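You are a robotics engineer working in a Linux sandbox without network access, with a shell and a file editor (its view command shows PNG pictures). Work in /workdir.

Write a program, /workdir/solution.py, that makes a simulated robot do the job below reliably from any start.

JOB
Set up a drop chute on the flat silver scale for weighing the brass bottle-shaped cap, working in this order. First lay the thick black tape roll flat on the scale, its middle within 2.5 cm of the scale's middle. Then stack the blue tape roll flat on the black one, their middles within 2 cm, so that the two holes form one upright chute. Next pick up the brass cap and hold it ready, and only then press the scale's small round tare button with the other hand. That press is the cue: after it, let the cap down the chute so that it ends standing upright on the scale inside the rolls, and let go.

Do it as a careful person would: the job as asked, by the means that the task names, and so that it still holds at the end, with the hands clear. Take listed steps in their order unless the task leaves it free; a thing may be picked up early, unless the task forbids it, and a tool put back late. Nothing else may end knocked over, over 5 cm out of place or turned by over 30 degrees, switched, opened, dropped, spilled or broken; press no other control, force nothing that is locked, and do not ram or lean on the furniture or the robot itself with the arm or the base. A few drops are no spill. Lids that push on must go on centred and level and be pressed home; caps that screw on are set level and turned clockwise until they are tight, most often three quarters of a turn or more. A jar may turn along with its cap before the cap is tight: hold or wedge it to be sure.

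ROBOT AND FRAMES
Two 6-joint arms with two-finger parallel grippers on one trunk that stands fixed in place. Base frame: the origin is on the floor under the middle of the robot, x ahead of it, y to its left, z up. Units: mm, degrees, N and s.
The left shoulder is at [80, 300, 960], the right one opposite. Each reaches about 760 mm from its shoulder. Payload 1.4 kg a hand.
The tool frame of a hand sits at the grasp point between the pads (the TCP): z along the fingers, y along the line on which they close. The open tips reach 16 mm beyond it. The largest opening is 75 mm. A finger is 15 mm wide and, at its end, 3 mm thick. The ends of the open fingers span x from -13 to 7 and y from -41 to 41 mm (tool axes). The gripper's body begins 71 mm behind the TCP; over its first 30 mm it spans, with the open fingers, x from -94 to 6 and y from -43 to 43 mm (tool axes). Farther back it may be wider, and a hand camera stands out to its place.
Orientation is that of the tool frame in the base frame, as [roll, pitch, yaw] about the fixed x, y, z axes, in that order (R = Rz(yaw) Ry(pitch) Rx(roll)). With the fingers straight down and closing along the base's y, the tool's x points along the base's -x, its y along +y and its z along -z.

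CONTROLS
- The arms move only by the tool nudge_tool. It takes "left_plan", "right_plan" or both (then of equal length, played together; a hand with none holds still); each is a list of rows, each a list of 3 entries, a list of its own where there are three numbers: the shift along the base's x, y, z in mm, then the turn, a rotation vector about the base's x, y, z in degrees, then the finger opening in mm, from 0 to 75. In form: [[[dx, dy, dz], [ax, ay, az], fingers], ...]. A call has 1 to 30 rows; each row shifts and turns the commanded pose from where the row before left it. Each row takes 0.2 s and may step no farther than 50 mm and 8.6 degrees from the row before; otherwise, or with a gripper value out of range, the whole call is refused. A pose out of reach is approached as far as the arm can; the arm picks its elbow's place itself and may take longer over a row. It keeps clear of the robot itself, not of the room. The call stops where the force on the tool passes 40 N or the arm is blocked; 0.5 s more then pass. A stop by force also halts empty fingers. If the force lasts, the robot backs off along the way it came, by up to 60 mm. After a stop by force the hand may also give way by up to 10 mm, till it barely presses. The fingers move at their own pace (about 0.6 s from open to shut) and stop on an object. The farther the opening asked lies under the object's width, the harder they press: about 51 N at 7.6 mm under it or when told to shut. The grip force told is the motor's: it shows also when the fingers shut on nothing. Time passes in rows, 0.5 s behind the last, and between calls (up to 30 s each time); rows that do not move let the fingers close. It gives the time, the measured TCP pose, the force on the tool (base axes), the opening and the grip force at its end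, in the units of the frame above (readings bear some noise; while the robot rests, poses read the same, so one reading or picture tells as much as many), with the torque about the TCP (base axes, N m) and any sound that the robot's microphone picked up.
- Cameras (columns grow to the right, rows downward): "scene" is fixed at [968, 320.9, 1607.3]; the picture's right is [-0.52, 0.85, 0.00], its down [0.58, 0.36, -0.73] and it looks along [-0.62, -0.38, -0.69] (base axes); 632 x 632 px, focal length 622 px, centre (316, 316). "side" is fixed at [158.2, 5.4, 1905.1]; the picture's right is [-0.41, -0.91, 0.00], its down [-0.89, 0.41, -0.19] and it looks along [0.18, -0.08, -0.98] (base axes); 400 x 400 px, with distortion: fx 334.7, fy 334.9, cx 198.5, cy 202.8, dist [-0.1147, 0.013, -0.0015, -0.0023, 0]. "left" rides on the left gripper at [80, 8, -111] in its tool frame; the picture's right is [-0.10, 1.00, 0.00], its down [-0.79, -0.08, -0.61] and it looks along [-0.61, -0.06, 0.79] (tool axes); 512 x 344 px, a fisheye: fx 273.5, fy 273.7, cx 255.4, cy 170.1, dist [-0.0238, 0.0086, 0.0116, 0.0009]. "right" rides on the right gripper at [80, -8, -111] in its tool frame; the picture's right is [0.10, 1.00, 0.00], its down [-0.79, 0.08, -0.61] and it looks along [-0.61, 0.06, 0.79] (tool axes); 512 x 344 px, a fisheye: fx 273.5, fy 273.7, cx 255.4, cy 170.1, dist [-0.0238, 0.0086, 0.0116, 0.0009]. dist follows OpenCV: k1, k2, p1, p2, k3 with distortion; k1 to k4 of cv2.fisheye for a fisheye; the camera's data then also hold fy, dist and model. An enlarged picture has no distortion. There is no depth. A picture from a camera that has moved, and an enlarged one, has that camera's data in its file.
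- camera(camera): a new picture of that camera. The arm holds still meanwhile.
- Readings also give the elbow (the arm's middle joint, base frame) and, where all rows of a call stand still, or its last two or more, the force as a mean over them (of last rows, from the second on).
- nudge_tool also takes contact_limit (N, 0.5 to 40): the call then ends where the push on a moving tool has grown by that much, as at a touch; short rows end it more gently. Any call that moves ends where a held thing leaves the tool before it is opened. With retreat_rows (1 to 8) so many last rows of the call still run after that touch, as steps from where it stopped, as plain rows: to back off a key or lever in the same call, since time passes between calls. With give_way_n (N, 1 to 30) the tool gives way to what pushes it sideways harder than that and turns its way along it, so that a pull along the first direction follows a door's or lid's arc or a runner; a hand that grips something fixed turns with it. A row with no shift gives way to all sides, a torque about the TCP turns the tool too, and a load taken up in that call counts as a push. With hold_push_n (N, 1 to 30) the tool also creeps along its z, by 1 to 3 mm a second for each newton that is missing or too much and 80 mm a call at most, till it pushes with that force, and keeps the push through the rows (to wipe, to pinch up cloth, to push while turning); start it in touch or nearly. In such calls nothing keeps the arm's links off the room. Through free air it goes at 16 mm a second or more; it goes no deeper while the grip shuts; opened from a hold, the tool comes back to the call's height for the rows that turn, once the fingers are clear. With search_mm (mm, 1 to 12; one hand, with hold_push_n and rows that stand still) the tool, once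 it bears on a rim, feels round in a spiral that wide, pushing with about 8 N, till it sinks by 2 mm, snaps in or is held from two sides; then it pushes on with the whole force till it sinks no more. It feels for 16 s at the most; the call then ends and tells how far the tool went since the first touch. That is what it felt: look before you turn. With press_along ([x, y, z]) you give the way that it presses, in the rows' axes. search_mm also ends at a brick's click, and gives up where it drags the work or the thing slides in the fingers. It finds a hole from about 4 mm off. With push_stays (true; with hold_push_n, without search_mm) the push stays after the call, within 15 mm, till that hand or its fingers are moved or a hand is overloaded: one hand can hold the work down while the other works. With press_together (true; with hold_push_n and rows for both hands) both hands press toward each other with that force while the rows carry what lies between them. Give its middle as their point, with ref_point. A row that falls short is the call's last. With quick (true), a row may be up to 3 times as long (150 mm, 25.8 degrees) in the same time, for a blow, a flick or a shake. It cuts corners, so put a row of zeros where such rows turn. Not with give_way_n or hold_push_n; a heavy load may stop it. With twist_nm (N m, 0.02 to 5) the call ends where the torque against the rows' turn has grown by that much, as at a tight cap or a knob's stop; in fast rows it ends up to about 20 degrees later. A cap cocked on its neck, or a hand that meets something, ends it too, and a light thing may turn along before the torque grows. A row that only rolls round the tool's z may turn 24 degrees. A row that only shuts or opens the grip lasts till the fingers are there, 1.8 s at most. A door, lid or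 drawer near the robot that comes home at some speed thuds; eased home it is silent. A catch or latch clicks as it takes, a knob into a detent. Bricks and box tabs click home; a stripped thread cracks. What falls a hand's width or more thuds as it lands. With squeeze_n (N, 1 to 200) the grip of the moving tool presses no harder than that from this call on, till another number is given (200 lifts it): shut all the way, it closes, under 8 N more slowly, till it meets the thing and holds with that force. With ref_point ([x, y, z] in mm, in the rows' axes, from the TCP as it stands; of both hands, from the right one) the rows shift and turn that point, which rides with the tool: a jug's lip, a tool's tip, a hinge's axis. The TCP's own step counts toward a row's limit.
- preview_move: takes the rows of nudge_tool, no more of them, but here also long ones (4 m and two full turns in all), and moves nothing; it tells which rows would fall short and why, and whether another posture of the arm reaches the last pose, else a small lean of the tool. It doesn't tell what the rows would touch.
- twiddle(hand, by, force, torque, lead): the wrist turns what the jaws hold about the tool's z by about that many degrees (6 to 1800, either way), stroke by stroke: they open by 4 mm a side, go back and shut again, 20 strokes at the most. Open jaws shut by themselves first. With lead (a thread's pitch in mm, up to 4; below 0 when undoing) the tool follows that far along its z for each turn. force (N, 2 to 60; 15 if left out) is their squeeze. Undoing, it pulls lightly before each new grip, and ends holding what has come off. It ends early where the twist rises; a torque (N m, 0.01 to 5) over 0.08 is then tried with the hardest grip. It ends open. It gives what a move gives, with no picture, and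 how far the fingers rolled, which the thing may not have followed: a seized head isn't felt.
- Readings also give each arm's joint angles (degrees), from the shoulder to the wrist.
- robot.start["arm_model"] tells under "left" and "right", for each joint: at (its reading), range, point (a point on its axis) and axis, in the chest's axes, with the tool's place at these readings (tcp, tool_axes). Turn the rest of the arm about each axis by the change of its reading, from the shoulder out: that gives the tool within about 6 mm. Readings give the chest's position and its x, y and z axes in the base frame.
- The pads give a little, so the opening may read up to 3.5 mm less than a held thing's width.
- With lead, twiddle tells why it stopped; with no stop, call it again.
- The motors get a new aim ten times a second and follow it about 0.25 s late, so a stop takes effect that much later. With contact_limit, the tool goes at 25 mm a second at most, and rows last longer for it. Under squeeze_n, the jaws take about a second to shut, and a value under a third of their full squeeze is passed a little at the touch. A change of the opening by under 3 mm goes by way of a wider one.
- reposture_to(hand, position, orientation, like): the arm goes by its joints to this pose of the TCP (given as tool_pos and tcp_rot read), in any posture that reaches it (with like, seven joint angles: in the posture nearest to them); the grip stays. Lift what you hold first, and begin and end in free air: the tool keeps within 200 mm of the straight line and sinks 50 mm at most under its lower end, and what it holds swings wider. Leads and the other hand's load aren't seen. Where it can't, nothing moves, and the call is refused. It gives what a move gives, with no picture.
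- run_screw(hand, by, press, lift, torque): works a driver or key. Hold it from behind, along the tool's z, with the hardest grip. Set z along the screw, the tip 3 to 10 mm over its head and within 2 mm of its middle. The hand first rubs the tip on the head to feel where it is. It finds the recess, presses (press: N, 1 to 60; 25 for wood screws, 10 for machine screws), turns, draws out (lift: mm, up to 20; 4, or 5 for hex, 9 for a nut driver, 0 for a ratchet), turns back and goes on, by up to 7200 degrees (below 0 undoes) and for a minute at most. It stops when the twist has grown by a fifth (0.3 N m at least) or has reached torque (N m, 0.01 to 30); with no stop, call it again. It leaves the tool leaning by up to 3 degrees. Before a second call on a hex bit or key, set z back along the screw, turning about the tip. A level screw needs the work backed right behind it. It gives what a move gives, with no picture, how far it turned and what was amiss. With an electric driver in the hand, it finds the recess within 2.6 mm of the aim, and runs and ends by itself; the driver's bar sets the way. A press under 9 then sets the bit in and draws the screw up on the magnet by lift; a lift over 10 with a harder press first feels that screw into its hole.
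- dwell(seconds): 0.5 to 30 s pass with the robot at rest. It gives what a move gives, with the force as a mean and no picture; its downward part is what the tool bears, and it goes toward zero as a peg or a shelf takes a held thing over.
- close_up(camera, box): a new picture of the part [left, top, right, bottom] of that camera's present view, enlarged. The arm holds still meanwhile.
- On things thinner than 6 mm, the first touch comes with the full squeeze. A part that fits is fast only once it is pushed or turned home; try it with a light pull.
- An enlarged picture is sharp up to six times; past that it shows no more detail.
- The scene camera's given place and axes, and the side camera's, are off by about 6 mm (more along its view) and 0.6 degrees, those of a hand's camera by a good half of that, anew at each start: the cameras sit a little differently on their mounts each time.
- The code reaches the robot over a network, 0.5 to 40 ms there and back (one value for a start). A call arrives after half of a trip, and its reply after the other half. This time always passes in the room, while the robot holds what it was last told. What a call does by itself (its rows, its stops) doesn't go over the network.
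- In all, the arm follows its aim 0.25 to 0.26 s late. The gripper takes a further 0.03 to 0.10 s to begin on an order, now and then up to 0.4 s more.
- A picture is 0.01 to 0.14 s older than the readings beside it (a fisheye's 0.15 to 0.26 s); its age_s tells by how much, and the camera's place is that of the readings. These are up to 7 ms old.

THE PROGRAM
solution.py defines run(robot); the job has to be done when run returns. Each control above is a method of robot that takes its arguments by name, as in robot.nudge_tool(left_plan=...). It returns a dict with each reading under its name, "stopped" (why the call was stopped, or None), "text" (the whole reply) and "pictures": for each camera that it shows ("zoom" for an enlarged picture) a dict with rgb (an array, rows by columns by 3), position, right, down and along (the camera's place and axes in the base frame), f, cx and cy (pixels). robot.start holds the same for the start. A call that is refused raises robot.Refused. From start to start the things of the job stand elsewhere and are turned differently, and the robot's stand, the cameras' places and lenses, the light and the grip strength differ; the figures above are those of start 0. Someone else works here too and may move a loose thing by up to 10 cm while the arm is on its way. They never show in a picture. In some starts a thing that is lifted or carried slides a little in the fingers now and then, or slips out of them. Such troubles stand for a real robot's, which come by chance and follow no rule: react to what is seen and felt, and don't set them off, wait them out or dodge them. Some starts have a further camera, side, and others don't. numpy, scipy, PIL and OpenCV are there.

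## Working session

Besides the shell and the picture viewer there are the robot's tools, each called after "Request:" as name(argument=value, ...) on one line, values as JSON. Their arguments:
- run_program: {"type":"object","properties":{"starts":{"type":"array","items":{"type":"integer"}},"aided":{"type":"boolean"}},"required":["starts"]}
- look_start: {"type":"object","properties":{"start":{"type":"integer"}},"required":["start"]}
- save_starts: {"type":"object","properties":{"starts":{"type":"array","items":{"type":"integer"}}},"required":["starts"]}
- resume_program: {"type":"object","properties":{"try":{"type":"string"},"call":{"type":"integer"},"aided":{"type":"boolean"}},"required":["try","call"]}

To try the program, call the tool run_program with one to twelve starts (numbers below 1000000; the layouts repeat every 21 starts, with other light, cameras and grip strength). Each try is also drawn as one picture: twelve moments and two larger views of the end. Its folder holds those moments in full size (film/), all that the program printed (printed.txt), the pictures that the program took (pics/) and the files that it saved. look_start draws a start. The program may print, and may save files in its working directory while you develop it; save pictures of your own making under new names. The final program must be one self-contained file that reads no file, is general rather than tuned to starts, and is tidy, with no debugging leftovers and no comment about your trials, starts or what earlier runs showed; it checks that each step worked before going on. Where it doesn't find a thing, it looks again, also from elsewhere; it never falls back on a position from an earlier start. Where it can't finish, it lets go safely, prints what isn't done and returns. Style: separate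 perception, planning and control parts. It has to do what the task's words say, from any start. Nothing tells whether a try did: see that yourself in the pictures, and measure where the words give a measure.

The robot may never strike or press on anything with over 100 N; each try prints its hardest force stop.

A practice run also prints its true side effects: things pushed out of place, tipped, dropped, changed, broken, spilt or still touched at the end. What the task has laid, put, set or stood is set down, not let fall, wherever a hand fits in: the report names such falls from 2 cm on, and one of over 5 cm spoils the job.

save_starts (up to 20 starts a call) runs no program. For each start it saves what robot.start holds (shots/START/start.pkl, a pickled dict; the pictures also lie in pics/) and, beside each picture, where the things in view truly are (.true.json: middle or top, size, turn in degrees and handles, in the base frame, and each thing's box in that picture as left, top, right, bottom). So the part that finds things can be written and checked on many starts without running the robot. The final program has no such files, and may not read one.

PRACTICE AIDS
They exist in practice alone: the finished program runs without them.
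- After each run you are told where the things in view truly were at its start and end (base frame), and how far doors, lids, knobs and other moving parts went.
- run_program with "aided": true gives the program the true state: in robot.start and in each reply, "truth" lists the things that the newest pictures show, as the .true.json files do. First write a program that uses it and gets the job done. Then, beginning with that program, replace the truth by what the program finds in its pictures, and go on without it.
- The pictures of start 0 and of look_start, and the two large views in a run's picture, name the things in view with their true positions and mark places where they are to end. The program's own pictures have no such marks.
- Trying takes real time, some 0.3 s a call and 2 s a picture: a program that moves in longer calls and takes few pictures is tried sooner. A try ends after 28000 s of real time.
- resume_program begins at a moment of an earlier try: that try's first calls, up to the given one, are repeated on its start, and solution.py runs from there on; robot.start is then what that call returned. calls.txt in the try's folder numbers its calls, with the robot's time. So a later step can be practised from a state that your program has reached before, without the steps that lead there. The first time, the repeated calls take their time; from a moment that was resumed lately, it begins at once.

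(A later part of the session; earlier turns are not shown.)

Request:
run_program(starts=[54,55,56,57,58,59,60,61,62,63,64,65])

```text
start 54: the program ran to its end; ended at 249 s after 157 calls; force stops 0; side effects: none; picture: runs/031_start54/film.png
truly, at the start (base frame, mm): duct tape middle [476.0, 373.0, 924.0], turned 109.0 degrees; parts scale middle [495.0, 107.0, 909.0], turned -178.0 degrees; masking tape middle [542.0, -84.0, 912.0], turned -2.0 degrees; brass master cap middle [676.0, 201.0, 939.0], turned 28.0 degrees; parts scale tare button middle [437.0, 191.0, 919.0], slid to -0.0 (shut 0.0, open 2.0); count button middle [290.0, 690.0, 984.0], slid to -0.0 (shut 0.0, open 4.0); ring lift switch middle [410.0, 690.0, 987.0], turned to 0.0 degrees (shut 0.0, open 60.0); red light switch middle [410.0, 790.0, 987.0], turned to 60.0 degrees (shut 0.0, open 60.0); right start button middle [685.0, -255.0, 962.0], slid to -0.0 (shut 0.0, open 4.0); pocket tray middle [718.0, -460.0, 915.0], turned -93.0 degrees; air pressure knob middle [410.0, 900.0, 986.0], turned to 180.0 degrees (shut 0.0, open 270.0)
truly, at the end (base frame, mm): duct tape middle [495.0, 107.0, 942.0], turned 72.0 degrees; parts scale middle [495.0, 107.0, 909.0], turned -178.0 degrees; masking tape middle [497.0, 110.0, 978.0], turned 7.0 degrees; brass master cap middle [498.0, 109.0, 957.0], turned 27.0 degrees; parts scale tare button middle [437.0, 191.0, 919.0], slid to -0.0 (shut 0.0, open 2.0); ring lift switch middle [410.0, 690.0, 987.0], turned to 0.0 degrees (shut 0.0, open 60.0); gauge plunger middle [445.0, -740.0, 1152.0], slid to -0.0 (shut 0.0, open 32.0); left start button middle [685.0, 255.0, 962.0], slid to -0.0 (shut 0.0, open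 4.0); right start button middle [685.0, -255.0, 962.0], slid to -0.0 (shut 0.0, open 4.0)
truly, parts that move: parts scale tare button slides from 0 (shut) to 2 (open) mm: -0 at the start, -0 to 2 on the way, -0 at the end; count button slides from 0 (shut) to 4 (open) mm: -0 at the start, -0 to -0 on the way, -0 at the end; ring lift switch turns from 0 (shut) to 60 (open) degrees: 0 at the start, 0 to 0 on the way, 0 at the end; red light switch turns from 0 (shut) to 60 (open) degrees: 60 at the start, 60 to 60 on the way, 60 at the end; right start button slides from 0 (shut) to 4 (open) mm: -0 at the start, -0 to -0 on the way, -0 at the end; air pressure knob turns from 0 (shut) to 270 (open) degrees: 180 at the start, 180 to 180 on the way, 180 at the end; left start button slides from 0 (shut) to 4 (open) mm: -0 at the start, -0 to -0 on the way, -0 at the end; gauge plunger slides from 0 (shut) to 32 (open) mm: -0 at the start, -0 to -0 on the way, -0 at the end
Done: the cap stands upright in the chute on the tared scale.

start 55: the program ran to its end; ended at 251 s after 162 calls; force stops 0; side effects: none; picture: runs/031_start55/film.png
truly, at the start (base frame, mm): duct tape middle [534.0, 384.0, 924.0], turned -138.0 degrees; parts scale middle [411.0, 35.0, 909.0], turned -178.0 degrees; masking tape middle [517.0, -178.0, 912.0], turned 172.0 degrees; brass master cap middle [699.0, 146.0, 939.0], turned -122.0 degrees; parts scale tare button middle [353.0, 119.0, 919.0], slid to -0.0 (shut 0.0, open 2.0); gauge plunger middle [395.0, -590.0, 1152.0], slid to -0.0 (shut 0.0, open 32.0); count button middle [240.0, 840.0, 984.0], slid to -0.0 (shut 0.0, open 4.0); ring lift switch middle [360.0, 840.0, 987.0], turned to 0.0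 degrees (shut 0.0, open 60.0); park button middle [240.0, 910.0, 984.0], slid to -0.0 (shut 0.0, open 4.0); left start button middle [635.0, 405.0, 962.0], slid to -0.0 (shut 0.0, open 4.0)
truly, at the end (base frame, mm): duct tape middle [411.0, 33.0, 942.0], turned 179.0 degrees; parts scale middle [411.0, 35.0, 909.0], turned -178.0 degrees; masking tape middle [411.0, 34.0, 978.0], turned -163.0 degrees; brass master cap middle [412.0, 33.0, 957.0], turned -145.0 degrees; parts scale tare button middle [353.0, 119.0, 919.0], slid to -0.0 (shut 0.0, open 2.0); gauge plunger middle [395.0, -590.0, 1152.0], slid to -0.0 (shut 0.0, open 32.0); left start button middle [635.0, 405.0, 962.0], slid to -0.0 (shut 0.0, open 4.0); pocket tray middle [668.0, -310.0, 915.0], turned -93.0 degrees; right start button middle [635.0, -105.0, 962.0], slid to -0.0 (shut 0.0, open 4.0)
truly, parts that move: parts scale tare button slides from 0 (shut) to 2 (open) mm: -0 at the start, -0 to 2 on the way, -0 at the end; gauge plunger slides from 0 (shut) to 32 (open) mm: -0 at the start, -0 to -0 on the way, -0 at the end; count button slides from 0 (shut) to 4 (open) mm: -0 at the start, -0 to -0 on the way, -0 at the end; ring lift switch turns from 0 (shut) to 60 (open) degrees: 0 at the start, 0 to 0 on the way, 0 at the end; park button slides from 0 (shut) to 4 (open) mm: -0 at the start, -0 to -0 on the way, -0 at the end; left start button slides from 0 (shut) to 4 (open) mm: -0 at the start, -0 to -0 on the way, -0 at the end; right start button slides from 0 (shut) to 4 (open) mm: -0 at the start, -0 to -0 on the way, -0 at the end
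Done: the cap stands upright in the chute on the tared scale.

start 56: the program ran to its end; ended at 301 s after 187 calls; force stops 0; side effects: none; picture: runs/031_start56/film.png
truly, at the start (base frame, mm): duct tape middle [536.0, 209.0, 924.0], turned -161.0 degrees; parts scale middle [544.0, -96.0, 909.0], turned -97.0 degrees; masking tape middle [507.0, -362.0, 912.0], turned 26.0 degrees; brass master cap middle [582.0, 45.0, 939.0], turned -14.0 degrees; parts scale tare button middle [452.0, -140.0, 919.0], slid to -0.0 (shut 0.0, open 2.0); left start button middle [685.0, 305.0, 962.0], slid to -0.0 (shut 0.0, open 4.0); right start button middle [685.0, -205.0, 962.0], slid to -0.0 (shut 0.0, open 4.0); pocket tray middle [718.0, -410.0, 915.0], turned -93.0 degrees
truly, at the end (base frame, mm): duct tape middle [544.0, -98.0, 942.0], turned 151.0 degrees; parts scale middle [544.0, -96.0, 909.0], turned -97.0 degrees; masking tape middle [543.0, -96.0, 978.0], turned 57.0 degrees; brass master cap middle [547.0, -94.0, 957.0], turned -20.0 degrees; parts scale tare button middle [452.0, -140.0, 919.0], slid to -0.0 (shut 0.0, open 2.0); gauge plunger middle [445.0, -690.0, 1152.0], slid to -0.0 (shut 0.0, open 32.0); ring lift switch middle [410.0, 740.0, 987.0], turned to 0.0 degrees (shut 0.0, open 60.0); left start button middle [685.0, 305.0, 962.0], slid to -0.0 (shut 0.0, open 4.0); right start button middle [685.0, -205.0, 962.0], slid to -0.0 (shut 0.0, open 4.0)
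truly, parts that move: parts scale tare button slides from 0 (shut) to 2 (open) mm: -0 at the start, -0 to 2 on the way, -0 at the end; left start button slides from 0 (shut) to 4 (open) mm: -0 at the start, -0 to -0 on the way, -0 at the end; right start button slides from 0 (shut) to 4 (open) mm: -0 at the start, -0 to -0 on the way, -0 at the end; ring lift switch turns from 0 (shut) to 60 (open) degrees: 0 at the start, 0 to 0 on the way, 0 at the end; gauge plunger slides from 0 (shut) to 32 (open) mm: -0 at the start, -0 to -0 on the way, -0 at the end; count button slides from 0 (shut) to 4 (open) mm: -0 at the start, -0 to -0 on the way, -0 at the end
Setback: the blue roll has slipped out of the fingers.
Done: the cap stands upright in the chute on the tared scale.

start 57: the program ran to its end; ended at 248 s after 158 calls; force stops 0; side effects: none; picture: runs/031_start57/film.png
truly, at the start (base frame, mm): duct tape middle [518.0, 34.0, 924.0], turned 178.0 degrees; parts scale middle [491.0, -198.0, 909.0], turned -87.0 degrees; masking tape middle [556.0, -446.0, 912.0], turned -93.0 degrees; brass master cap middle [644.0, -37.0, 939.0], turned 90.0 degrees; parts scale tare button middle [408.0, -257.0, 919.0], slid to -0.0 (shut 0.0, open 2.0); right start button middle [685.0, -305.0, 962.0], slid to -0.0 (shut 0.0, open 4.0); left start button middle [685.0, 205.0, 962.0], slid to -0.0 (shut 0.0, open 4.0)
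truly, at the end (base frame, mm): duct tape middle [491.0, -198.0, 942.0], turned 160.0 degrees; parts scale middle [491.0, -198.0, 909.0], turned -87.0 degrees; masking tape middle [492.0, -197.0, 978.0], turned -64.0 degrees; brass master cap middle [493.0, -197.0, 957.0], turned 87.0 degrees; parts scale tare button middle [408.0, -257.0, 919.0], slid to -0.0 (shut 0.0, open 2.0); ring lift switch middle [410.0, 640.0, 987.0], turned to 0.0 degrees (shut 0.0, open 60.0); red light switch middle [410.0, 740.0, 987.0], turned to 60.0 degrees (shut 0.0, open 60.0); right start button middle [685.0, -305.0, 962.0], slid to -0.0 (shut 0.0, open 4.0); left start button middle [685.0, 205.0, 962.0], slid to -0.0 (shut 0.0, open 4.0)
truly, parts that move: parts scale tare button slides from 0 (shut) to 2 (open) mm: -0 at the start, -0 to 2 on the way, -0 at the end; right start button slides from 0 (shut) to 4 (open) mm: -0 at the start, -0 to -0 on the way, -0 at the end; left start button slides from 0 (shut) to 4 (open) mm: -0 at the start, -0 to -0 on the way, -0 at the end; ring lift switch turns from 0 (shut) to 60 (open) degrees: 0 at the start, 0 to 0 on the way, 0 at the end; red light switch turns from 0 (shut) to 60 (open) degrees: 60 at the start, 60 to 60 on the way, 60 at the end; count button slides from 0 (shut) to 4 (open) mm: -0 at the start, -0 to -0 on the way, -0 at the end; park button slides from 0 (shut) to 4 (open) mm: -0 at the start, -0 to -0 on the way, -0 at the end; gauge plunger slides from 0 (shut) to 32 (open) mm: -0 at the start, -0 to -0 on the way, -0 at the end
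Done: the cap stands upright in the chute on the tared scale.

start 58: the program ran to its end; ended at 280 s after 188 calls; force stops 0; side effects: none; picture: runs/031_start58/film.png
truly, at the start (base frame, mm): duct tape middle [610.0, 198.0, 924.0], turned 55.0 degrees; parts scale middle [482.0, -77.0, 909.0], turned -127.0 degrees; masking tape middle [452.0, -341.0, 912.0], turned -81.0 degrees; brass master cap middle [672.0, -7.0, 939.0], turned 104.0 degrees; parts scale tare button middle [380.0, -70.0, 919.0], slid to -0.0 (shut 0.0, open 2.0); count button middle [290.0, 490.0, 984.0], slid to -0.0 (shut 0.0, open 4.0); ring lift switch middle [410.0, 490.0, 987.0], turned to 0.0 degrees (shut 0.0, open 60.0); park button middle [290.0, 560.0, 984.0], slid to -0.0 (shut 0.0, open 4.0); red light switch middle [410.0, 590.0, 987.0], turned to 60.0 degrees (shut 0.0, open 60.0); load button middle [290.0, 630.0, 984.0], slid to -0.0 (shut 0.0, open 4.0); right start button middle [685.0, -455.0, 962.0], slid to -0.0 (shut 0.0, open 4.0); lane dial middle [290.0, 726.0, 986.0], turned to 0.0 degrees (shut 0.0, open 150.0)
truly, at the end (base frame, mm): duct tape middle [483.0, -79.0, 942.0], turned 20.0 degrees; parts scale middle [482.0, -77.0, 909.0], turned -127.0 degrees; masking tape middle [484.0, -77.0, 978.0], turned -52.0 degrees; brass master cap middle [483.0, -79.0, 957.0], turned 88.0 degrees; parts scale tare button middle [380.0, -70.0, 919.0], slid to -0.0 (shut 0.0, open 2.0); count button middle [290.0, 490.0, 984.0], slid to -0.0 (shut 0.0, open 4.0); ring lift switch middle [410.0, 490.0, 987.0], turned to 0.0 degrees (shut 0.0, open 60.0); park button middle [290.0, 560.0, 984.0], slid to -0.0 (shut 0.0, open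 4.0); red light switch middle [410.0, 590.0, 987.0], turned to 60.0 degrees (shut 0.0, open 60.0); load button middle [290.0, 630.0, 984.0], slid to -0.0 (shut 0.0, open 4.0); air pressure knob middle [410.0, 700.0, 986.0], turned to 180.0 degrees (shut 0.0, open 270.0); lane dial middle [290.0, 726.0, 986.0], turned to 0.0 degrees (shut 0.0, open 150.0); right start button middle [685.0, -455.0, 962.0], slid to -0.0 (shut 0.0, open 4.0)
truly, parts that move: parts scale tare button slides from 0 (shut) to 2 (open) mm: -0 at the start, -0 to 2 on the way, -0 at the end; count button slides from 0 (shut) to 4 (open) mm: -0 at the start, -0 to -0 on the way, -0 at the end; ring lift switch turns from 0 (shut) to 60 (open) degrees: 0 at the start, 0 to 0 on the way, 0 at the end; park button slides from 0 (shut) to 4 (open) mm: -0 at the start, -0 to -0 on the way, -0 at the end; red light switch turns from 0 (shut) to 60 (open) degrees: 60 at the start, 60 to 60 on the way, 60 at the end; load button slides from 0 (shut) to 4 (open) mm: -0 at the start, -0 to -0 on the way, -0 at the end; right start button slides from 0 (shut) to 4 (open) mm: -0 at the start, -0 to -0 on the way, -0 at the end; lane dial turns from 0 (shut) to 150 (open) degrees: 0 at the start, 0 to 0 on the way, 0 at the end
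Done: the cap stands upright in the chute on the tared scale.

start 59: the program ran to its end; ended at 240 s after 162 calls; force stops 0; side effects: none; picture: runs/031_start59/film.png
truly, at the start (base frame, mm): duct tape middle [379.0, 234.0, 924.0], turned -97.0 degrees; parts scale middle [464.0, -12.0, 909.0], turned -87.0 degrees; masking tape middle [503.0, -316.0, 912.0], turned 180.0 degrees; brass master cap middle [682.0, 45.0, 939.0], turned 145.0 degrees; parts scale tare button middle [381.0, -71.0, 919.0], slid to -0.0 (shut 0.0, open 2.0); gauge plunger middle [395.0, -690.0, 1152.0], slid to -0.0 (shut 0.0, open 32.0); left start button middle [635.0, 305.0, 962.0], slid to -0.0 (shut 0.0, open 4.0); ring lift switch middle [360.0, 740.0, 987.0], turned to 0.0 degrees (shut 0.0, open 60.0); count button middle [240.0, 740.0, 984.0], slid to -0.0 (shut 0.0, open 4.0); pocket tray middle [668.0, -410.0, 915.0], turned -93.0 degrees
truly, at the end (base frame, mm): duct tape middle [464.0, -13.0, 942.0], turned -119.0 degrees; parts scale middle [464.0, -12.0, 909.0], turned -87.0 degrees; masking tape middle [463.0, -12.0, 978.0], turned -151.0 degrees; brass master cap middle [466.0, -12.0, 957.0], turned 132.0 degrees; parts scale tare button middle [381.0, -71.0, 919.0], slid to -0.0 (shut 0.0, open 2.0); gauge plunger middle [395.0, -690.0, 1152.0], slid to -0.0 (shut 0.0, open 32.0); left start button middle [635.0, 305.0, 962.0], slid to -0.0 (shut 0.0, open 4.0); right start button middle [635.0, -205.0, 962.0], slid to -0.0 (shut 0.0, open 4.0); count button middle [240.0, 740.0, 984.0], slid to -0.0 (shut 0.0, open 4.0); ring lift switch middle [360.0, 740.0, 987.0], turned to 0.0 degrees (shut 0.0, open 60.0); pocket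 tray middle [668.0, -410.0, 915.0], turned -93.0 degrees
truly, parts that move: parts scale tare button slides from 0 (shut) to 2 (open) mm: -0 at the start, -0 to 2 on the way, -0 at the end; gauge plunger slides from 0 (shut) to 32 (open) mm: -0 at the start, -0 to -0 on the way, -0 at the end; left start button slides from 0 (shut) to 4 (open) mm: -0 at the start, -0 to -0 on the way, -0 at the end; ring lift switch turns from 0 (shut) to 60 (open) degrees: 0 at the start, 0 to 0 on the way, 0 at the end; count button slides from 0 (shut) to 4 (open) mm: -0 at the start, -0 to -0 on the way, -0 at the end; right start button slides from 0 (shut) to 4 (open) mm: -0 at the start, -0 to -0 on the way, -0 at the end
Done: the cap stands upright in the chute on the tared scale.

start 60: the program ran to its end; ended at 282 s after 190 calls; force stops 0; side effects: none; picture: runs/031_start60/film.png
truly, at the start (base frame, mm): duct tape middle [555.0, 302.0, 924.0], turned 126.0 degrees; parts scale middle [574.0, 51.0, 909.0], turned -29.0 degrees; masking tape middle [471.0, -310.0, 912.0], turned -159.0 degrees; brass master cap middle [769.0, 211.0, 939.0], turned 18.0 degrees; parts scale tare button middle [580.0, -51.0, 919.0], slid to -0.0 (shut 0.0, open 2.0); right start button middle [685.0, -255.0, 962.0], slid to -0.0 (shut 0.0, open 4.0); left start button middle [685.0, 255.0, 962.0], slid to -0.0 (shut 0.0, open 4.0); count button middle [290.0, 690.0, 984.0], slid to -0.0 (shut 0.0, open 4.0); ring lift switch middle [410.0, 690.0, 987.0], turned to 0.0 degrees (shut 0.0, open 60.0); pocket tray middle [718.0, -460.0, 915.0], turned -93.0 degrees
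truly, at the end (base frame, mm): duct tape middle [574.0, 49.0, 942.0], turned 96.0 degrees; parts scale middle [574.0, 51.0, 909.0], turned -29.0 degrees; masking tape middle [576.0, 52.0, 978.0], turned -133.0 degrees; brass master cap middle [577.0, 50.0, 957.0], turned -8.0 degrees; parts scale tare button middle [580.0, -51.0, 919.0], slid to -0.0 (shut 0.0, open 2.0); count button middle [290.0, 690.0, 984.0], slid to -0.0 (shut 0.0, open 4.0); ring lift switch middle [410.0, 690.0, 987.0], turned to 0.0 degrees (shut 0.0, open 60.0); gauge plunger middle [445.0, -740.0, 1152.0], slid to -0.0 (shut 0.0, open 32.0); park button middle [290.0, 760.0, 984.0], slid to -0.0 (shut 0.0, open 4.0); right start button middle [685.0, -255.0, 962.0], slid to -0.0 (shut 0.0, open 4.0); left start button middle [685.0, 255.0, 962.0], slid to -0.0 (shut 0.0, open 4.0)
truly, parts that move: parts scale tare button slides from 0 (shut) to 2 (open) mm: -0 at the start, -0 to 2 on the way, -0 at the end; right start button slides from 0 (shut) to 4 (open) mm: -0 at the start, -0 to -0 on the way, -0 at the end; left start button slides from 0 (shut) to 4 (open) mm: -0 at the start, -0 to -0 on the way, -0 at the end; count button slides from 0 (shut) to 4 (open) mm: -0 at the start, -0 to -0 on the way, -0 at the end; ring lift switch turns from 0 (shut) to 60 (open) degrees: 0 at the start, 0 to 0 on the way, 0 at the end; park button slides from 0 (shut) to 4 (open) mm: -0 at the start, -0 to -0 on the way, -0 at the end; gauge plunger slides from 0 (shut) to 32 (open) mm: -0 at the start, -0 to -0 on the way, -0 at the end
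Done: the cap stands upright in the chute on the tared scale.

start 61: the program ran to its end; ended at 262 s after 174 calls; force stops 0; side effects: none; picture: runs/031_start61/film.png
truly, at the start (base frame, mm): duct tape middle [404.0, 456.0, 924.0], turned 15.0 degrees; parts scale middle [485.0, 163.0, 909.0], turned -89.0 degrees; masking tape middle [422.0, -55.0, 912.0], turned -109.0 degrees; brass master cap middle [583.0, 364.0, 939.0], turned -90.0 degrees; parts scale tare button middle [399.0, 107.0, 919.0], slid to -0.0 (shut 0.0, open 2.0); count button middle [240.0, 690.0, 984.0], slid to -0.0 (shut 0.0, open 4.0); ring lift switch middle [360.0, 690.0, 987.0], turned to 0.0 degrees (shut 0.0, open 60.0); park button middle [240.0, 760.0, 984.0], slid to -0.0 (shut 0.0, open 4.0); gauge plunger middle [395.0, -740.0, 1152.0], slid to -0.0 (shut 0.0, open 32.0); red light switch middle [360.0, 790.0, 987.0], turned to 60.0 degrees (shut 0.0, open 60.0); load button middle [240.0, 830.0, 984.0], slid to -0.0 (shut 0.0, open 4.0); left start button middle [635.0, 255.0, 962.0], slid to -0.0 (shut 0.0, open 4.0)
truly, at the end (base frame, mm): duct tape middle [488.0, 162.0, 942.0], turned -22.0 degrees; parts scale middle [485.0, 163.0, 909.0], turned -90.0 degrees; masking tape middle [489.0, 163.0, 978.0], turned -79.0 degrees; brass master cap middle [490.0, 161.0, 957.0], turned -115.0 degrees; parts scale tare button middle [399.0, 107.0, 919.0], slid to -0.0 (shut 0.0, open 2.0); count button middle [240.0, 690.0, 984.0], slid to -0.0 (shut 0.0, open 4.0); ring lift switch middle [360.0, 690.0, 987.0], turned to 0.0 degrees (shut 0.0, open 60.0); left start button middle [635.0, 255.0, 962.0], slid to -0.0 (shut 0.0, open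 4.0); right start button middle [635.0, -255.0, 962.0], slid to -0.0 (shut 0.0, open 4.0); park button middle [240.0, 760.0, 984.0], slid to -0.0 (shut 0.0, open 4.0); pocket tray middle [668.0, -460.0, 915.0], turned -93.0 degrees; red light switch middle [360.0, 790.0, 987.0], turned to 60.0 degrees (shut 0.0, open 60.0)
truly, parts that move: parts scale tare button slides from 0 (shut) to 2 (open) mm: -0 at the start, -0 to 2 on the way, -0 at the end; count button slides from 0 (shut) to 4 (open) mm: -0 at the start, -0 to -0 on the way, -0 at the end; ring lift switch turns from 0 (shut) to 60 (open) degrees: 0 at the start, 0 to 0 on the way, 0 at the end; park button slides from 0 (shut) to 4 (open) mm: -0 at the start, -0 to -0 on the way, -0 at the end; gauge plunger slides from 0 (shut) to 32 (open) mm: -0 at the start, -0 to -0 on the way, -0 at the end; red light switch turns from 0 (shut) to 60 (open) degrees: 60 at the start, 60 to 60 on the way, 60 at the end; load button slides from 0 (shut) to 4 (open) mm: -0 at the start, -0 to -0 on the way, -0 at the end; left start button slides from 0 (shut) to 4 (open) mm: -0 at the start, -0 to -0 on the way, -0 at the end
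Setback: the black roll has moved.
Done: the cap stands upright in the chute on the tared scale.

start 62: the program ran to its end; ended at 238 s after 161 calls; force stops 0; side effects: none; picture: runs/031_start62/film.png
truly, at the start (base frame, mm): duct tape middle [433.0, 179.0, 924.0], turned 147.0 degrees; parts scale middle [465.0, -53.0, 909.0], turned -92.0 degrees; masking tape middle [502.0, -227.0, 912.0], turned 175.0 degrees; brass master cap middle [650.0, 94.0, 939.0], turned -101.0 degrees; parts scale tare button middle [377.0, -106.0, 919.0], slid to -0.0 (shut 0.0, open 2.0); gauge plunger middle [395.0, -590.0, 1152.0], slid to -0.0 (shut 0.0, open 32.0); left start button middle [635.0, 405.0, 962.0], slid to -0.0 (shut 0.0, open 4.0)
truly, at the end (base frame, mm): duct tape middle [465.0, -53.0, 942.0], turned 128.0 degrees; parts scale middle [465.0, -53.0, 909.0], turned -92.0 degrees; masking tape middle [465.0, -51.0, 978.0], turned -163.0 degrees; brass master cap middle [466.0, -54.0, 957.0], turned -123.0 degrees; parts scale tare button middle [378.0, -106.0, 919.0], slid to -0.0 (shut 0.0, open 2.0); gauge plunger middle [395.0, -590.0, 1152.0], slid to -0.0 (shut 0.0, open 32.0); left start button middle [635.0, 405.0, 962.0], slid to -0.0 (shut 0.0, open 4.0); pocket tray middle [668.0, -310.0, 915.0], turned -93.0 degrees; right start button middle [635.0, -105.0, 962.0], slid to -0.0 (shut 0.0, open 4.0)
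truly, parts that move: parts scale tare button slides from 0 (shut) to 2 (open) mm: -0 at the start, -0 to 2 on the way, -0 at the end; gauge plunger slides from 0 (shut) to 32 (open) mm: -0 at the start, -0 to -0 on the way, -0 at the end; left start button slides from 0 (shut) to 4 (open) mm: -0 at the start, -0 to -0 on the way, -0 at the end; right start button slides from 0 (shut) to 4 (open) mm: -0 at the start, -0 to -0 on the way, -0 at the end
Done: the cap stands upright in the chute on the tared scale.

start 63: the program ran to its end; ended at 248 s after 158 calls; force stops 0; side effects: none; picture: runs/031_start63/film.png
truly, at the start (base frame, mm): duct tape middle [405.0, 224.0, 924.0], turned 127.0 degrees; parts scale middle [464.0, -65.0, 909.0], turned 155.0 degrees; masking tape middle [500.0, -328.0, 912.0], turned 108.0 degrees; brass master cap middle [636.0, 132.0, 939.0], turned -125.0 degrees; parts scale tare button middle [450.0, 36.0, 919.0], slid to -0.0 (shut 0.0, open 2.0); ring lift switch middle [360.0, 640.0, 987.0], turned to 0.0 degrees (shut 0.0, open 60.0); count button middle [240.0, 640.0, 984.0], slid to -0.0 (shut 0.0, open 4.0); left start button middle [635.0, 205.0, 962.0], slid to -0.0 (shut 0.0, open 4.0); gauge plunger middle [395.0, -790.0, 1152.0], slid to -0.0 (shut 0.0, open 32.0); park button middle [240.0, 710.0, 984.0], slid to -0.0 (shut 0.0, open 4.0); right start button middle [635.0, -305.0, 962.0], slid to -0.0 (shut 0.0, open 4.0)
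truly, at the end (base frame, mm): duct tape middle [462.0, -68.0, 942.0], turned 95.0 degrees; parts scale middle [464.0, -65.0, 909.0], turned 155.0 degrees; masking tape middle [464.0, -66.0, 978.0], turned 140.0 degrees; brass master cap middle [465.0, -68.0, 957.0], turned -150.0 degrees; parts scale tare button middle [450.0, 36.0, 919.0], slid to -0.0 (shut 0.0, open 2.0); ring lift switch middle [360.0, 640.0, 987.0], turned to 0.0 degrees (shut 0.0, open 60.0); right start button middle [635.0, -305.0, 962.0], slid to -0.0 (shut 0.0, open 4.0); red light switch middle [360.0, 740.0, 987.0], turned to 60.0 degrees (shut 0.0, open 60.0); left start button middle [635.0, 205.0, 962.0], slid to -0.0 (shut 0.0, open 4.0); pocket tray middle [668.0, -510.0, 915.0], turned -93.0 degrees; gauge plunger middle [395.0, -790.0, 1152.0], slid to -0.0 (shut 0.0, open 32.0)
truly, parts that move: parts scale tare button slides from 0 (shut) to 2 (open) mm: -0 at the start, -0 to 2 on the way, -0 at the end; ring lift switch turns from 0 (shut) to 60 (open) degrees: 0 at the start, 0 to 0 on the way, 0 at the end; count button slides from 0 (shut) to 4 (open) mm: -0 at the start, -0 to -0 on the way, -0 at the end; left start button slides from 0 (shut) to 4 (open) mm: -0 at the start, -0 to -0 on the way, -0 at the end; gauge plunger slides from 0 (shut) to 32 (open) mm: -0 at the start, -0 to -0 on the way, -0 at the end; park button slides from 0 (shut) to 4 (open) mm: -0 at the start, -0 to -0 on the way, -0 at the end; right start button slides from 0 (shut) to 4 (open) mm: -0 at the start, -0 to -0 on the way, -0 at the end; load button slides from 0 (shut) to 4 (open) mm: -0 at the start, -0 to -0 on the way, -0 at the end
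Done: the cap stands upright in the chute on the tared scale.

start 64: the program ran to its end; ended at 388 s after 265 calls; force stops 0; side effects: none; picture: runs/031_start64/film.png
truly, at the start (base frame, mm): duct tape middle [551.0, 209.0, 924.0], turned -71.0 degrees; parts scale middle [520.0, 29.0, 909.0], turned -90.0 degrees; masking tape middle [525.0, -161.0, 912.0], turned 85.0 degrees; brass master cap middle [672.0, 138.0, 939.0], turned -89.0 degrees; parts scale tare button middle [434.0, -26.0, 919.0], slid to -0.0 (shut 0.0, open 2.0); pocket tray middle [718.0, -260.0, 915.0], turned -93.0 degrees; left start button middle [685.0, 455.0, 962.0], slid to -0.0 (shut 0.0, open 4.0)
truly, at the end (base frame, mm): duct tape middle [523.0, 27.0, 942.0], turned -85.0 degrees; parts scale middle [520.0, 29.0, 909.0], turned -90.0 degrees; masking tape middle [523.0, 29.0, 978.0], turned 103.0 degrees; brass master cap middle [521.0, 29.0, 957.0], turned -165.0 degrees; parts scale tare button middle [434.0, -26.0, 919.0], slid to -0.0 (shut 0.0, open 2.0); gauge plunger middle [445.0, -540.0, 1152.0], slid to -0.0 (shut 0.0, open 32.0); left start button middle [685.0, 455.0, 962.0], slid to -0.0 (shut 0.0, open 4.0)
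truly, parts that move: parts scale tare button slides from 0 (shut) to 2 (open) mm: -0 at the start, -0 to 2 on the way, -0 at the end; left start button slides from 0 (shut) to 4 (open) mm: -0 at the start, -0 to -0 on the way, -0 at the end; gauge plunger slides from 0 (shut) to 32 (open) mm: -0 at the start, -0 to -0 on the way, -0 at the end; right start button slides from 0 (shut) to 4 (open) mm: -0 at the start, -0 to -0 on the way, -0 at the end
Setback: the brass cap has slipped out of the fingers.
Setback: the brass cap has slipped out of the fingers.
Done: the cap stands upright in the chute on the tared scale.

start 65: the program ran to its end; ended at 236 s after 163 calls; force stops 0; side effects: none; picture: runs/031_start65/film.png
truly, at the start (base frame, mm): duct tape middle [453.0, 164.0, 924.0], turned 94.0 degrees; parts scale middle [518.0, -100.0, 909.0], turned -82.0 degrees; masking tape middle [516.0, -300.0, 912.0], turned -94.0 degrees; brass master cap middle [655.0, 129.0, 939.0], turned -138.0 degrees; parts scale tare button middle [440.0, -166.0, 919.0], slid to -0.0 (shut 0.0, open 2.0); left start button middle [685.0, 255.0, 962.0], slid to -0.0 (shut 0.0, open 4.0); right start button middle [685.0, -255.0, 962.0], slid to -0.0 (shut 0.0, open 4.0); pocket tray middle [718.0, -460.0, 915.0], turned -93.0 degrees
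truly, at the end (base frame, mm): duct tape middle [517.0, -103.0, 942.0], turned 76.0 degrees; parts scale middle [518.0, -100.0, 909.0], turned -82.0 degrees; masking tape middle [520.0, -101.0, 978.0], turned -73.0 degrees; brass master cap middle [520.0, -104.0, 957.0], turned -164.0 degrees; parts scale tare button middle [440.0, -166.0, 919.0], slid to -0.0 (shut 0.0, open 2.0); ring lift switch middle [410.0, 690.0, 987.0], turned to 0.0 degrees (shut 0.0, open 60.0); gauge plunger middle [445.0, -740.0, 1152.0], slid to -0.0 (shut 0.0, open 32.0); right start button middle [685.0, -255.0, 962.0], slid to -0.0 (shut 0.0, open 4.0); left start button middle [685.0, 255.0, 962.0], slid to -0.0 (shut 0.0, open 4.0)
truly, parts that move: parts scale tare button slides from 0 (shut) to 2 (open) mm: -0 at the start, -0 to 2 on the way, -0 at the end; left start button slides from 0 (shut) to 4 (open) mm: -0 at the start, -0 to -0 on the way, -0 at the end; right start button slides from 0 (shut) to 4 (open) mm: -0 at the start, -0 to -0 on the way, -0 at the end; ring lift switch turns from 0 (shut) to 60 (open) degrees: 0 at the start, 0 to 0 on the way, 0 at the end; gauge plunger slides from 0 (shut) to 32 (open) mm: -0 at the start, -0 to -0 on the way, -0 at the end; count button slides from 0 (shut) to 4 (open) mm: -0 at the start, -0 to -0 on the way, -0 at the end
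Done: the cap stands upright in the chute on the tared scale.
```

```bash
cd /workdir && cat src/*.py | cmp - solution.py && echo "solution.py is the final build" && ls runs | tail -14 && ls runs/031_start64 runs/031_start64/film && cut -c1-170 runs/031_start64/calls.txt | awk 'NR>=85 && NR<=265' | grep -n -i -E "stop|left the|thud|click|squeeze" | head -30
```

```text
solution.py is the final build
030_start20
030_start6
031_start54
031_start55
031_start56
031_start57
031_start58
031_start59
031_start60
031_start61
031_start62
031_start63
031_start64
031_start65
runs/031_start64:
calls.txt
film
film.png
pics
printed.txt
solution.py

runs/031_start64/film:
00_0s.png
01_42s.png
02_67s.png
03_97s.png
04_129s.png
05_167s.png
06_220s.png
07_267s.png
08_299s.png
09_320s.png
10_380s.png
11_388s.png
```

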